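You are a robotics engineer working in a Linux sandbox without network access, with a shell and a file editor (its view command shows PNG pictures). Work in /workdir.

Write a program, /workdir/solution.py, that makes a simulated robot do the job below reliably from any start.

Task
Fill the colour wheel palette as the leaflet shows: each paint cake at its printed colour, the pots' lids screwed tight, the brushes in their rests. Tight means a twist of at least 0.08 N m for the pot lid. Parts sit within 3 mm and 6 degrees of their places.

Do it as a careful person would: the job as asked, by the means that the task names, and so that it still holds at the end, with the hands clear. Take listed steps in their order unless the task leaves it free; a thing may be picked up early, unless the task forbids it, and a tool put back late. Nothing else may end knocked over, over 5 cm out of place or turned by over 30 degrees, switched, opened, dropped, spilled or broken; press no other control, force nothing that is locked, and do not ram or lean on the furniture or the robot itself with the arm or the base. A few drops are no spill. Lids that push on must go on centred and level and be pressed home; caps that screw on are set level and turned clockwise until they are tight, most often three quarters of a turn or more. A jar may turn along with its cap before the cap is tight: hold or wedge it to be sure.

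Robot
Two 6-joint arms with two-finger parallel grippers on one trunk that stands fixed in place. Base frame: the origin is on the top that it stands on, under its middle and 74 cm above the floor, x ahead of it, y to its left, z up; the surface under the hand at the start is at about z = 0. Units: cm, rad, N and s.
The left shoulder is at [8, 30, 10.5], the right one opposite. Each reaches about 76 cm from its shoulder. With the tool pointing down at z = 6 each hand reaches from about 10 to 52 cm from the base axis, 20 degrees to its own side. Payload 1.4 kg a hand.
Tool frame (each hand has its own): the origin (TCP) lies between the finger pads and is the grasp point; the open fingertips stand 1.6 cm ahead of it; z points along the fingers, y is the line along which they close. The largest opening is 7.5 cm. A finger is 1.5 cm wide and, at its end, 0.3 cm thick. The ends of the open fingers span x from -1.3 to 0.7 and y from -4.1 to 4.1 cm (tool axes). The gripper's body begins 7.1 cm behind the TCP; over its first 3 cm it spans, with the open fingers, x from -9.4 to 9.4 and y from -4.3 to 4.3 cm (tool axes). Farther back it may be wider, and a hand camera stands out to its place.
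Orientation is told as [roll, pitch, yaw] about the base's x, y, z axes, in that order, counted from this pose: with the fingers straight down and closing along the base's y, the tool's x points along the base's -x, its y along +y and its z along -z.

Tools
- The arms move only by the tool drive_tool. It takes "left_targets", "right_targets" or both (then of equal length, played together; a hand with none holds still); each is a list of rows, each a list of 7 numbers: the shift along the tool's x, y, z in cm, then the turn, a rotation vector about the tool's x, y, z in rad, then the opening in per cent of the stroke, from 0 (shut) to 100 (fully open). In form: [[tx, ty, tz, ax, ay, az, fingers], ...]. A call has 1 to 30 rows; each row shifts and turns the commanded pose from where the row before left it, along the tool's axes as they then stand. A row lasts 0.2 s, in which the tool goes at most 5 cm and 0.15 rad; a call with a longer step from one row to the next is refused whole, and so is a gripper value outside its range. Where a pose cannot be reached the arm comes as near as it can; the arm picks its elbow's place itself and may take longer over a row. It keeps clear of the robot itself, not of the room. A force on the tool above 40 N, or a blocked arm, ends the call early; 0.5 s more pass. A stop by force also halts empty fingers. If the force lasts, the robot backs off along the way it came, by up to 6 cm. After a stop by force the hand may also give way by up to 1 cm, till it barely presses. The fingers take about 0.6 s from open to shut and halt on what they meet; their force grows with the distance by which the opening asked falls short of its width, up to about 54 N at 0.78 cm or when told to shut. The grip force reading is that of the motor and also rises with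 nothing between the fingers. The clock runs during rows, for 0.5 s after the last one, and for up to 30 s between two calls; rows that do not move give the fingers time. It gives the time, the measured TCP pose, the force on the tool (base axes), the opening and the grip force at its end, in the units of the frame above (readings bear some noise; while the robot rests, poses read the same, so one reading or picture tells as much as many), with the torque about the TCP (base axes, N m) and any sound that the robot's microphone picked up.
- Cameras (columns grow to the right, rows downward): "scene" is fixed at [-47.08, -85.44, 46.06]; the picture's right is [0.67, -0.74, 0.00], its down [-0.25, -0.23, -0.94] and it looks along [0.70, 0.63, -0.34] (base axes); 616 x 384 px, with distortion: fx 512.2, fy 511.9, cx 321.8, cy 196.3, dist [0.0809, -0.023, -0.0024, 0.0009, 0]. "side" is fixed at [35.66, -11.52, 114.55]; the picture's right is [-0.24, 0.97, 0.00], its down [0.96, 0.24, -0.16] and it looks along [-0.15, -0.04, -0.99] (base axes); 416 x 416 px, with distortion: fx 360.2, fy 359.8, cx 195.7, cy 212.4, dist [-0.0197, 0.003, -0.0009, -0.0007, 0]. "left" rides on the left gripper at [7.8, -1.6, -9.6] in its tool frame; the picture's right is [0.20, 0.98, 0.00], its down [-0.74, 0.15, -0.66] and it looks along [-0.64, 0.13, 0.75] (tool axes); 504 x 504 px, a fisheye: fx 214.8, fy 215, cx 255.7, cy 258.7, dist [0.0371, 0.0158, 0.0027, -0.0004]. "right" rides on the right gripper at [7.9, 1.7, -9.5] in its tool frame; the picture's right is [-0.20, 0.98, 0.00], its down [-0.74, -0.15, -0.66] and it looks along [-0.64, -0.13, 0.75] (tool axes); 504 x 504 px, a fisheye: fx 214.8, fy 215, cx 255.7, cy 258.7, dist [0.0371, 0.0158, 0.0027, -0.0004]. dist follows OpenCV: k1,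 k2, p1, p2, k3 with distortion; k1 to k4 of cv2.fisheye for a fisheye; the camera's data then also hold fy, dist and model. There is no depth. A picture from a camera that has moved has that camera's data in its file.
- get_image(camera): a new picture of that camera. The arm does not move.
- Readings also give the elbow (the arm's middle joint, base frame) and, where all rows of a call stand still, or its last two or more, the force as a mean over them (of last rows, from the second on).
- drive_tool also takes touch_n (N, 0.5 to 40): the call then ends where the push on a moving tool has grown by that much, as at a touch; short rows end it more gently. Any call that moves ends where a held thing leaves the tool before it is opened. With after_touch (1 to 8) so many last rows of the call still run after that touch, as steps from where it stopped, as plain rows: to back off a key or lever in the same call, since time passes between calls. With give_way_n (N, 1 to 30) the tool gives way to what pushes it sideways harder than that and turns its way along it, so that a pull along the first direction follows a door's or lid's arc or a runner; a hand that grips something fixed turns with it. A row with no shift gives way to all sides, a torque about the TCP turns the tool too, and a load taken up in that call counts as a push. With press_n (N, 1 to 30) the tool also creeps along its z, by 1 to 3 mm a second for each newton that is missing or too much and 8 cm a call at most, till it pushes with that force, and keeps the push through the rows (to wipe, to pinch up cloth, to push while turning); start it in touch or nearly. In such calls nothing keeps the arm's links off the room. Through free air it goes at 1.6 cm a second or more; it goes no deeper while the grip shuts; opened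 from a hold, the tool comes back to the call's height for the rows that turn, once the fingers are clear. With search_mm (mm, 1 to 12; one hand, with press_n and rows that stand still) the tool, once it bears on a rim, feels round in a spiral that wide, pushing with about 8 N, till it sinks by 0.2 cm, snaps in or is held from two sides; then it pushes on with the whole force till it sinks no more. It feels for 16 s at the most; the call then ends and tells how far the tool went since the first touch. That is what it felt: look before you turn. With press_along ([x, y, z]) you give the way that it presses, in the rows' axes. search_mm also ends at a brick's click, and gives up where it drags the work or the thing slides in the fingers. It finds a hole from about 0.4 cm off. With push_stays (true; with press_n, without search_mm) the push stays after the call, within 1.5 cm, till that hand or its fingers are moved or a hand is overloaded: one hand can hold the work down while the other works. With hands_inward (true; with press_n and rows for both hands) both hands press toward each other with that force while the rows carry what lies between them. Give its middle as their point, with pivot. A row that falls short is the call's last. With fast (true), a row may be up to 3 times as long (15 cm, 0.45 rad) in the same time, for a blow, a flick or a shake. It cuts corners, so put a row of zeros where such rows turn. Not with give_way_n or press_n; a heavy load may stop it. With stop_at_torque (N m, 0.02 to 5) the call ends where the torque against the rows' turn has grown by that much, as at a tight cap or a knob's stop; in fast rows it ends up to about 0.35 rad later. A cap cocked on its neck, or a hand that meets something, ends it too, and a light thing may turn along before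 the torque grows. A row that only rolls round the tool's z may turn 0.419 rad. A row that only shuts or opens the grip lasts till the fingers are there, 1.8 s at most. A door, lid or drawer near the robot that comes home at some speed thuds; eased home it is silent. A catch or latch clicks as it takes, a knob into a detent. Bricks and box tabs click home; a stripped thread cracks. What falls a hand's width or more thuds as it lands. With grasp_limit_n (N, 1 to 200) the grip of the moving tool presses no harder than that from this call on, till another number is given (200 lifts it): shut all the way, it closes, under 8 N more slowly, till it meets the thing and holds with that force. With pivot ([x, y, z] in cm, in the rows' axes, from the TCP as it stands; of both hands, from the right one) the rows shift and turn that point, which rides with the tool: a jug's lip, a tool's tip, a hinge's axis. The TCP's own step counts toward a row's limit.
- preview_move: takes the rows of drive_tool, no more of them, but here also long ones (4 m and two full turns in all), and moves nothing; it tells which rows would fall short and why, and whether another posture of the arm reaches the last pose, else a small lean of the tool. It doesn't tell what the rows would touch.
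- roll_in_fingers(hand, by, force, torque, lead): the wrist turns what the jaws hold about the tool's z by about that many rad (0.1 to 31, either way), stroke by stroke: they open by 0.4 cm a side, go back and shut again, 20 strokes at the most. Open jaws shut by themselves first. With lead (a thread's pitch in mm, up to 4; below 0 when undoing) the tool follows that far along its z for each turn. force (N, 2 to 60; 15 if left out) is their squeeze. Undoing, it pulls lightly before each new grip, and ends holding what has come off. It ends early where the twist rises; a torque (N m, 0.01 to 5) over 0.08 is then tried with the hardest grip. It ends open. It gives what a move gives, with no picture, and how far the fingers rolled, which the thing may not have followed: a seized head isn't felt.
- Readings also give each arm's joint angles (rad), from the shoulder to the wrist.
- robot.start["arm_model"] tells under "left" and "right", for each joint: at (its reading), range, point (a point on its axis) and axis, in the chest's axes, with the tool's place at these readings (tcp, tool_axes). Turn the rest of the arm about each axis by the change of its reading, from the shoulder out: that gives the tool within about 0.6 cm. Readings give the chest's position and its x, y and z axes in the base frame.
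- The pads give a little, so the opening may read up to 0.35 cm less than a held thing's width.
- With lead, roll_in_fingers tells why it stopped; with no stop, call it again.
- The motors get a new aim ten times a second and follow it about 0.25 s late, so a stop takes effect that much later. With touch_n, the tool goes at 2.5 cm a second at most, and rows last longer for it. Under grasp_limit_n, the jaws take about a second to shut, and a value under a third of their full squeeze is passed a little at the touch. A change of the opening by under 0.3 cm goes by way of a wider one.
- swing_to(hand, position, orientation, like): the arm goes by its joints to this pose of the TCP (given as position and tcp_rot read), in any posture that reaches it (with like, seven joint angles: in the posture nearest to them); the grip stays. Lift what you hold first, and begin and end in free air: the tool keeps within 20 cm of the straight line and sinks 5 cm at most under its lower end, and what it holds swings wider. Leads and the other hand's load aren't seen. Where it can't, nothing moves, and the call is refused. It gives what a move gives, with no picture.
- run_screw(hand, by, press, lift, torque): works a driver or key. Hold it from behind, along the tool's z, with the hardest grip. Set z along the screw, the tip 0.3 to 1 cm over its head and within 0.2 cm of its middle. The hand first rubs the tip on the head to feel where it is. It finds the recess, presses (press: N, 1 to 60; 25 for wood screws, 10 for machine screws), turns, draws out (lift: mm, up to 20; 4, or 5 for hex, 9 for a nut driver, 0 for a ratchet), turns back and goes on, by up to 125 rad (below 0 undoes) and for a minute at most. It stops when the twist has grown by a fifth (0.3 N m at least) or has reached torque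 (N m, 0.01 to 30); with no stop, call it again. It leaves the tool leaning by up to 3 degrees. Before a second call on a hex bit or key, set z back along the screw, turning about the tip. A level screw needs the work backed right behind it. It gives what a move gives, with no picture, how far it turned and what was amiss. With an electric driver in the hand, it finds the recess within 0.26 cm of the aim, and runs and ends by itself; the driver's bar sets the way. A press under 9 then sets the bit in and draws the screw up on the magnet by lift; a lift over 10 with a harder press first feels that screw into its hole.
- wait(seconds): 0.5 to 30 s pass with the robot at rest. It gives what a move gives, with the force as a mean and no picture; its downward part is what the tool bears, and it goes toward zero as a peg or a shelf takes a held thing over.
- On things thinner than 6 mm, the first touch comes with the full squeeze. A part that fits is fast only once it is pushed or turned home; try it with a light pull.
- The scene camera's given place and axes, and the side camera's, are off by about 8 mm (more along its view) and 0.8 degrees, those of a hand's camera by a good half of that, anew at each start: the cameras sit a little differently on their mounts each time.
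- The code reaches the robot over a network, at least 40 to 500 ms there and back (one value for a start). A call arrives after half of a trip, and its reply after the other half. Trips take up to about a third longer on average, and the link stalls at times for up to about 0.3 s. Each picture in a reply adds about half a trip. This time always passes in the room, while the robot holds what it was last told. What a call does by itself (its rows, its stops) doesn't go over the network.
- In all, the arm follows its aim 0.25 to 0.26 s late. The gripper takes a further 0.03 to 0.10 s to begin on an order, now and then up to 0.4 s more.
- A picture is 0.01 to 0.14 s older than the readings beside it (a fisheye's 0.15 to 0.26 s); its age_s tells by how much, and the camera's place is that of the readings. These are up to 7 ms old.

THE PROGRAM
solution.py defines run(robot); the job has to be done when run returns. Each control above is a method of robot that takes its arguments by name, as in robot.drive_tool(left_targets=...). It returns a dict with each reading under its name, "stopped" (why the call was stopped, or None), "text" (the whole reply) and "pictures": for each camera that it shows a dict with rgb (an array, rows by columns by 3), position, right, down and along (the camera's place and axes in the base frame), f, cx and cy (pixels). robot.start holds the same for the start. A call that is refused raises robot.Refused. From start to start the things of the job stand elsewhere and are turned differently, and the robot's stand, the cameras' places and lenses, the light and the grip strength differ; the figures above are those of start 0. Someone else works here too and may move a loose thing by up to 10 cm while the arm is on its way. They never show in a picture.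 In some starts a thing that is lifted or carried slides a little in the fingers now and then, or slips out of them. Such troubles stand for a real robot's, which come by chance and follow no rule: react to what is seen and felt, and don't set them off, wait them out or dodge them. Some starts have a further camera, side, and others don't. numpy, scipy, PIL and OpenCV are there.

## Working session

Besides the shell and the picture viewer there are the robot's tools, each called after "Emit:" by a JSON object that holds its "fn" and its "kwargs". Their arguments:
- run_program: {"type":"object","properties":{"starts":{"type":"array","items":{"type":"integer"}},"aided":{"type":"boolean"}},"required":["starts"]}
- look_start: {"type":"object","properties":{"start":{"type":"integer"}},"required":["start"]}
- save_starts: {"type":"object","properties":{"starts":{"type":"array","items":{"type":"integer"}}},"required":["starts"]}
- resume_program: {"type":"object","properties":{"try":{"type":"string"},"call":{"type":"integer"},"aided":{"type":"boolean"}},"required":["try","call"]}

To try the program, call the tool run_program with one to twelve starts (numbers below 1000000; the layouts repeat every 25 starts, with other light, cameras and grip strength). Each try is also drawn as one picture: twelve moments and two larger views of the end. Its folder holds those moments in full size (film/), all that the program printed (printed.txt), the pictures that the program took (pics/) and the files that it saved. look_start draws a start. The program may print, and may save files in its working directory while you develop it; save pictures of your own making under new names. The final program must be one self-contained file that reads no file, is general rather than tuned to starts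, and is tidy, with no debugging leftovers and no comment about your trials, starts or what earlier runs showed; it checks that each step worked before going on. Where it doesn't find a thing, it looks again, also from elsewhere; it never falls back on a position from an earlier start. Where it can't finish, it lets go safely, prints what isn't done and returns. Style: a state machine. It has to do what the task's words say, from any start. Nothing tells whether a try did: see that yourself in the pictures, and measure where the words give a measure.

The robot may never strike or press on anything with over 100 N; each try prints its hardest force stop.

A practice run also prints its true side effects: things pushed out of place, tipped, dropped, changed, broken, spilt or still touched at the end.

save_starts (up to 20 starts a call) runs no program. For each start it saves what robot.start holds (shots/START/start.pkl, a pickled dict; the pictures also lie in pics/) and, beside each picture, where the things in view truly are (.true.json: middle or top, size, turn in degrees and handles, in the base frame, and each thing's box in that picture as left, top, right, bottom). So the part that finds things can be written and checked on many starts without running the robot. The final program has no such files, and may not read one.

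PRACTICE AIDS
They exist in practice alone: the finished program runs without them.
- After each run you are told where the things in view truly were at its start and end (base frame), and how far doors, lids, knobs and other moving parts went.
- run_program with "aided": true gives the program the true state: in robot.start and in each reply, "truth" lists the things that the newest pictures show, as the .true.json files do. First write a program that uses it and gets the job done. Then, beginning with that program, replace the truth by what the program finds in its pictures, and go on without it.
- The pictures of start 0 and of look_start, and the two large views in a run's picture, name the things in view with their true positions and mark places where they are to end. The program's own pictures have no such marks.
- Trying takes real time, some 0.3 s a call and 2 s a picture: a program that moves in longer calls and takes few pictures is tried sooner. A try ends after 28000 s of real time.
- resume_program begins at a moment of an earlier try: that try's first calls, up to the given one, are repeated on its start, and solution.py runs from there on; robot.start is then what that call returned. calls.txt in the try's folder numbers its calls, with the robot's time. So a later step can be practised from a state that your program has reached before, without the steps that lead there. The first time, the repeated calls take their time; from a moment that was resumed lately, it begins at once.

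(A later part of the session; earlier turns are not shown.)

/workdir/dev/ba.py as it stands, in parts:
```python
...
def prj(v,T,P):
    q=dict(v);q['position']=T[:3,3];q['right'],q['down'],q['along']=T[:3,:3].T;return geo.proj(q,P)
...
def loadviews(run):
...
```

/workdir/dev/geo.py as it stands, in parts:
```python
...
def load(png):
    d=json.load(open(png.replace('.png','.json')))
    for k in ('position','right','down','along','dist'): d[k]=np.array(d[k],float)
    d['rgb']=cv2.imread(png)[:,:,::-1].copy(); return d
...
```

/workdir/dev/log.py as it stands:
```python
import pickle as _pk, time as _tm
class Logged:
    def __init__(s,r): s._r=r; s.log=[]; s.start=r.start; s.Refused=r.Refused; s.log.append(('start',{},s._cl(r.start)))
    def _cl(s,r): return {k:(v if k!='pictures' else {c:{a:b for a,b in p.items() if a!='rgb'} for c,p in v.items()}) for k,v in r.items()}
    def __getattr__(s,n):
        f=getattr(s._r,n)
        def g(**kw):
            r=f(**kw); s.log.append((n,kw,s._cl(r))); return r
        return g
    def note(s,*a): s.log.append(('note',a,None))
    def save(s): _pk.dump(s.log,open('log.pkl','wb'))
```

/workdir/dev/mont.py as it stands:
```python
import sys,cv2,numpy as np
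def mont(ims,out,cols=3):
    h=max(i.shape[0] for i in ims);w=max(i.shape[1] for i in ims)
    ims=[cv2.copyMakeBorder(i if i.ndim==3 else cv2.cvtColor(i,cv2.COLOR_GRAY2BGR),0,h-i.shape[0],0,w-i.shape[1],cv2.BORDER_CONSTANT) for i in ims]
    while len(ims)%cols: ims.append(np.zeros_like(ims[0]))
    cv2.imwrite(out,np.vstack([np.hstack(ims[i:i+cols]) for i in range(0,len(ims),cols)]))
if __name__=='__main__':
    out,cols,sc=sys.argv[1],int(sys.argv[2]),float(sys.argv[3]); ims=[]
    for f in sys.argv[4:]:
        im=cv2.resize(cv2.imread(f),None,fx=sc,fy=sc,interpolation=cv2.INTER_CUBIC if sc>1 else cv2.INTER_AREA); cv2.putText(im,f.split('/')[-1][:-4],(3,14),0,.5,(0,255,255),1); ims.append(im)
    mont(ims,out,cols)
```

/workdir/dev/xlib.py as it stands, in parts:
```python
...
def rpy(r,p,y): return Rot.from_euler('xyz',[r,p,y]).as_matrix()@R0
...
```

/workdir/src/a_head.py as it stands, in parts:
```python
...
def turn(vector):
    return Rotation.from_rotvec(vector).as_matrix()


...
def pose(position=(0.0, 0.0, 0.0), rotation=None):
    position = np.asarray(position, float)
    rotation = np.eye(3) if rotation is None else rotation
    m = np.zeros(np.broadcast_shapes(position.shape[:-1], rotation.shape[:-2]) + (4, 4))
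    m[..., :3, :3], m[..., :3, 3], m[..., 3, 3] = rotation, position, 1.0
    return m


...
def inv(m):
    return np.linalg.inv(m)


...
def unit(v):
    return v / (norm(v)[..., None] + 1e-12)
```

```bash
cd /workdir/dev; cat > fing2.py <<'EOF'
from ba import *
from xlib import rpy
MN={'right':pose([7.8,1.64,-9.65],turn([-0.515,-0.633,1.69])),'left':pose([7.8,-1.64,-9.65],turn([-0.599,-0.488,1.304]))}
ZO=[1.3,.4,-.5,-1.4,-2.4,-3.6];ZI=[1.3,.6,-.8,-2.4]
x0=np.r_[np.tile(np.c_[[.7]*6,[.3,.47,.65,.85,1.3,1.8]].ravel(),2),np.tile(np.c_[[-.4,-1.2,-2.8,-4.6],[0,0,.1,.2]].ravel(),2),.7,.15,.7,.15]
def fmodel(x,w,side):
    P=[];D=[];N=[];m=1 if side=='right' else -1
    for i,s in enumerate((1,-1)):
        for c,Z,sg in ((x[12*i:12*i+12],ZO,1),(x[24+8*i:32+8*i],ZI,-1)):
            if sg<0 and w<5: continue
            c=c.reshape(-1,2);v=np.c_[c[:,0],m*s*(w/2+c[:,1]),Z]
            for a,b in zip(v,v[1:]):
                for t in np.arange(.125,1,.25): P.append(a+t*(b-a));D.append(unit(b-a));N.append([0,m*s*sg,0])
        for _ in range(2): P.append([x[40+2*i],m*s*(w/2+.15),1.6]);D.append([0,1,0]);N.append([.5,0,.7])
    return np.array(P),np.array(D,float),np.array(N,float)
def fmatch(v,T,P,D,N,W,sig):
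    uv=prj(v,T,P);tg=prj(v,T,P+.02*D)-uv;n=unit(np.c_[-tg[:,1],tg[:,0]]);n*=np.sign(((prj(v,T,P+.02*N)-uv)*n).sum(1))[:,None]
    k=np.arange(-W-1,W+1.01,.5);S=(uv[:,None]+k[None,:,None]*n[:,None]).astype('f4')
    g=cv2.remap(v['G'],S[...,0],S[...,1],cv2.INTER_CUBIC);d=(g[:,2:]-g[:,:-2])/(g.mean(1)[:,None]+20);k=k[1:-1]
    pk=(d[:,1:-1]>d[:,:-2])&(d[:,1:-1]>=d[:,2:])&(d[:,1:-1]>.05)
    sub=k[1:-1]+.25*(d[:,:-2]-d[:,2:])/np.minimum(d[:,:-2]-2*d[:,1:-1]+d[:,2:],-1e-6)
    sc=pk*np.minimum(d[:,1:-1],.3)*np.exp(-np.clip(sub,-50,50)**2/2/sig**2);j=sc.argmax(1);i=np.arange(len(j))
    return sc[i,j]>.01,uv+sub[i,j][:,None]*n,n
groups={}
for i in range(33):
    r=pickle.load(open(f'/workdir/shots/{i}/start.pkl','rb'))
    for s in MN: v=r['pictures'][s];v['w']=r[s+'_opening'];groups[(i,s)]=[v]
for st in (0,4,5,10):
    for v in loadviews(f'/workdir/runs/005_start{st}'): v['w']=v['read'][v['side']+'_opening'];groups[(st,v['side'])].append(v)
for g in groups.values():
    for v in g: v['G']=cv2.GaussianBlur(v['rgb'][...,0].astype('f4'),(0,0),.6)
x=x0.copy();O={k:np.zeros(6) for k in groups};SG=np.r_[[.4]*3,[.008]*3];Tof=lambda s,o:pose(o[:3],turn(o[3:]))@MN[s]
for it,(W,sig) in enumerate([(16,10),(14,8),(12,6),(8,4),(6,3),(4,2),(3,1.5),(3,1.2),(3,1.2),(3,1.2)]):
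    A=np.eye(len(x))*4;b=4*(x-x0);keep={};rs=[]
    for (i,s),g in groups.items():
        o=O[i,s];H=np.zeros((6+len(x),)*2);gr=np.zeros(6+len(x));H[:6,:6]=np.diag(1/SG**2);gr[:6]=o/SG**2
        for v in g:
            P,D,N=fmodel(x,v['w'],s);T=Tof(s,o);ok,tg,n=fmatch(v,T,P,D,N,W,sig);f=lambda T,X:((prj(v,T,X[ok])-tg[ok])*n[ok]).sum(1);r=f(T,P)
            if 'dP' not in v: v['dP']=[(fmodel(x+e*.01,v['w'],s)[0]-P)/.01 for e in np.eye(len(x))]
            J=np.array([(f(Tof(s,o+e*1e-4),P)-r)/1e-4 for e in np.eye(6)]+[(f(T,P+d*1e-3)-r)/1e-3 for d in v['dP']]).T
            w=1/(1+(r/(sig/2))**2)/max(sig/2,.5)**2/2;H+=J.T@(J*w[:,None]);gr+=J.T@(w*r);rs.append(np.median(abs(r)))
        Hi=np.linalg.inv(H[:6,:6]);M=H[6:,:6]@Hi;A+=H[6:,6:]-M@H[:6,6:];b+=gr[6:]-M@gr[:6];keep[i,s]=Hi,H[:6,6:],gr[:6]
    dx=-np.linalg.solve(A,b)*(it>1);x=x+dx
    for k,(Hi,C,g) in keep.items(): O[k]=O[k]-Hi@(g+C@dx)
print(np.mean(rs),np.max(rs));print(x[:12].round(2),x[12:24].round(2),x[24:32].round(2),x[32:40].round(2),x[40:].round(2),sep='\n')
for s in MN: a=np.array([O[i,s] for i in range(33)]);print(s,a.mean(0),a.std(0),abs(a).max(0));print(a[[0,4,5,10]])
ims=[]
for k,j in (((0,'right'),0),((0,'right'),3),((4,'left'),2),((7,'left'),0),((9,'right'),0),((5,'right'),5)):
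    v=groups[k][j];im=cv2.resize(v['rgb'][190:370,100:420,::-1],None,fx=2,fy=2,interpolation=cv2.INTER_CUBIC)
    for u in prj(v,Tof(k[1],O[k]),fmodel(x,v['w'],k[1])[0]): cv2.circle(im,tuple(((u-[100,190]+.5)*2-.5).round().astype(int)),1,(0,0,255),-1)
    ims.append(im)
mont(ims,'/workdir/v/a.png',3)
EOF
python3 fing2.py
```

```text
0.23648649030910227 1.3080573528916206
[0.61 0.34 0.63 0.49 0.62 0.65 0.68 0.8  0.64 1.25 0.64 1.75]
[0.66 0.17 0.63 0.36 0.63 0.52 0.69 0.63 0.68 1.07 0.65 1.61]
[-0.62  0.06 -1.43  0.07 -2.5   0.1  -4.09  0.23]
[-0.63 -0.08 -1.45 -0.03 -2.5  -0.03 -4.21  0.15]
[0.49 0.15 0.51 0.15]
right [-0.005  0.082 -0.126 -0.001 -0.    -0.001] [0.441 0.284 0.442 0.004 0.003 0.003] [1.079 0.772 1.002 0.011 0.009 0.007]
[[-0.389 -0.098 -0.465  0.002 -0.003 -0.   ]
 [ 1.079 -0.071 -0.547  0.003  0.007  0.003]
 [ 0.21   0.372  0.036 -0.005  0.001 -0.007]
 [-0.206  0.091 -0.173 -0.006 -0.001 -0.004]]
left [ 0.013  0.109  0.01  -0.001  0.001  0.   ] [0.321 0.288 0.4   0.004 0.003 0.003] [0.595 0.664 0.835 0.009 0.007 0.009]
[[-0.206  0.094 -0.028 -0.005  0.001  0.004]
 [ 0.344 -0.03  -0.455 -0.005  0.004  0.007]
 [ 0.003  0.586 -0.36  -0.006 -0.002 -0.009]
 [ 0.198 -0.279 -0.088 -0.008 -0.007  0.005]]
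```

View /workdir/v/a.png

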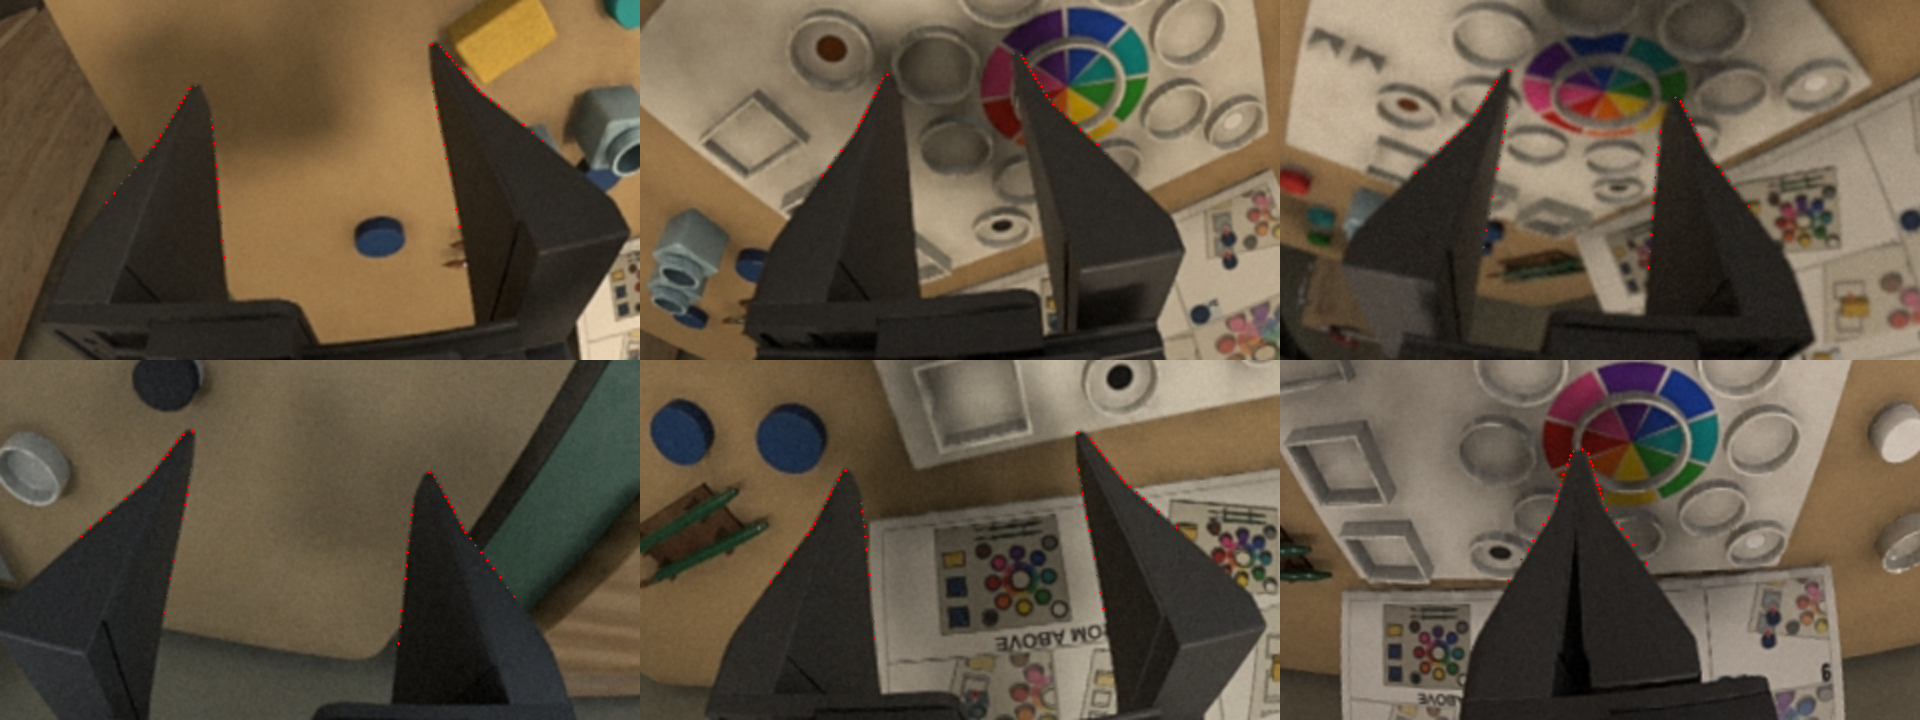

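```bash
cd /workdir; cat dev/xlib.py dev/log.py > solution.py; cat >> solution.py <<'EOF'
def run(robot):
    robot=Logged(robot)
    try: main(robot)
    finally: robot.save()
def main(robot):
    R=A(robot,'right');R.show=lambda r:0
    def go(p,pitch,yaw,roll=0,pic=True):
        r=R.go(p,rpy(0,-pitch,yaw)@Rot.from_rotvec([0,0,roll]).as_matrix(),still=2)
        if 'out of reach' in r['text']:
            print(p,r['text'].split('elbow')[-1][:200]); R.p=np.array(r['right_position']); R.R=rpy(*r['right_tcp_rot'])
        if pic: robot.get_image(camera='right')
    go([28,-55,13],.2,-.8,pic=False)
    go([44,-47,12],.4,-.4)
    go([50,-47,7],.4,-.1)
    go([51,-44,7],.4,-.5)
    go([51,-50,7],.4,.1)
    go([49,-54,7],.35,-.4)
    go([44,-48,10],.3,-.9)
    go([46,-50,14],.6,-.3,pic=False)
    go([56,-35.5,17.5],1.3,0)
    go([55,-35.5,15],1.25,0)
    go([55.5,-34,13],1.1,0)
    go([55,-22,13],1.1,0)
    go([57,-27,22],1.25,0)
    go([40,-30,14],.4,0,pic=False)
    go([27,-14,6],.2,.6)
    go([24,-13,5.5],.2,1.2)
    go([25,-17,5.5],.3,.2)
    go([22,-10,5.5],.4,1.5)
    go([28,-30,10],.2,0,pic=False)
    go([23,-46,5],.45,-.9)
    go([30,-41,8],.5,-.7)
    go([38,-41,9],.5,-.4)
    go([27,-55,6],.4,-.9)
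    go([34,-20,12],.3,.2,pic=False)
    go([42,1,7],.5,.7)
    go([48,4,6],.6,.7)
    print('x'*2000)
EOF
sed -i "s/print('x'\*2000)/pass/" solution.py
```

```text
(no output)
```

Emit:
{"fn": "run_program", "kwargs": {"starts": [25], "aided": true}}

```text
start 25: the program ran to its end; ended at 55 s after 47 calls; force stops 0; side effects: none; picture: runs/006_start25/film.png
truly, at the start (base frame, cm): colour wheel palette middle [31.7, -18.6, 1.3], turned -88.0 degrees; yellow paint cake middle [44.3, 13.0, 0.9], turned 129.0 degrees; orange paint cake middle [29.4, 6.1, 0.9], turned -100.0 degrees; red paint cake middle [13.3, -38.4, 0.9], turned -7.0 degrees; pink paint cake middle [24.4, 23.9, 0.9], turned 141.0 degrees; purple paint cake middle [15.5, 21.6, 0.9], turned -1.0 degrees; blue paint cake middle [14.9, 11.1, 0.9], turned 111.0 degrees; teal paint cake middle [22.0, -45.0, 0.9], turned 97.0 degrees; green paint cake middle [13.3, -49.4, 0.9], turned 43.0 degrees; white paint cake middle [37.2, 2.8, 0.9], turned -62.0 degrees; black paint cake middle [37.4, 10.0, 0.9], turned 84.0 degrees; brown paint cake middle [23.0, 15.2, 0.9], turned -107.0 degrees; grey paint cake middle [10.5, -4.7, 0.9], turned -102.0 degrees; mixing dish middle [47.2, 4.7, 1.0], turned -122.0 degrees; water pot middle [31.4, -44.6, 2.5], turned -94.0 degrees; water pot middle [34.0, -51.2, 2.5], turned -87.0 degrees
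truly, at the end (base frame, cm): colour wheel palette middle [31.7, -18.6, 1.3], turned -88.0 degrees; yellow paint cake middle [44.3, 13.0, 0.9], turned 129.0 degrees; orange paint cake middle [29.4, 6.1, 0.9], turned -100.0 degrees; red paint cake middle [13.3, -38.4, 0.9], turned -7.0 degrees; pink paint cake middle [24.4, 23.9, 0.9], turned 141.0 degrees; purple paint cake middle [15.5, 21.6, 0.9], turned -1.0 degrees; blue paint cake middle [14.9, 11.1, 0.9], turned 111.0 degrees; teal paint cake middle [22.0, -45.0, 0.9], turned 97.0 degrees; green paint cake middle [13.3, -49.4, 0.9], turned 43.0 degrees; white paint cake middle [37.2, 2.8, 0.9], turned -62.0 degrees; black paint cake middle [37.4, 10.0, 0.9], turned 84.0 degrees; brown paint cake middle [23.0, 15.2, 0.9], turned -107.0 degrees; grey paint cake middle [10.5, -4.7, 0.9], turned -102.0 degrees; mixing dish middle [47.2, 4.7, 1.0], turned -122.0 degrees; water pot middle [31.4, -44.6, 2.5], turned -94.0 degrees; water pot middle [34.0, -51.2, 2.5], turned -87.0 degrees
```

```bash
cd /workdir; python3 - <<'EOF'
import sys,glob,cv2,numpy as np; sys.path.insert(0,'/workdir/dev')
from mont import mont
fs=sorted(glob.glob('/workdir/runs/006_start25/pics/*right.png'))[1:]
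ims=[]
for k in (1,2,3,7,10,11,12,14,15,16,17,20):
    im=cv2.imread(fs[k]); im=(255*(im/255.)**.75).astype('u1')
    im=cv2.resize(im[0:290,40:470],None,fx=1.5,fy=1.5,interpolation=cv2.INTER_CUBIC); cv2.putText(im,str(k),(5,20),0,.7,(0,255,255),2); ims.append(im)
mont(ims,'/workdir/v/a.png',3)
EOF
```

```text
(no output)
```

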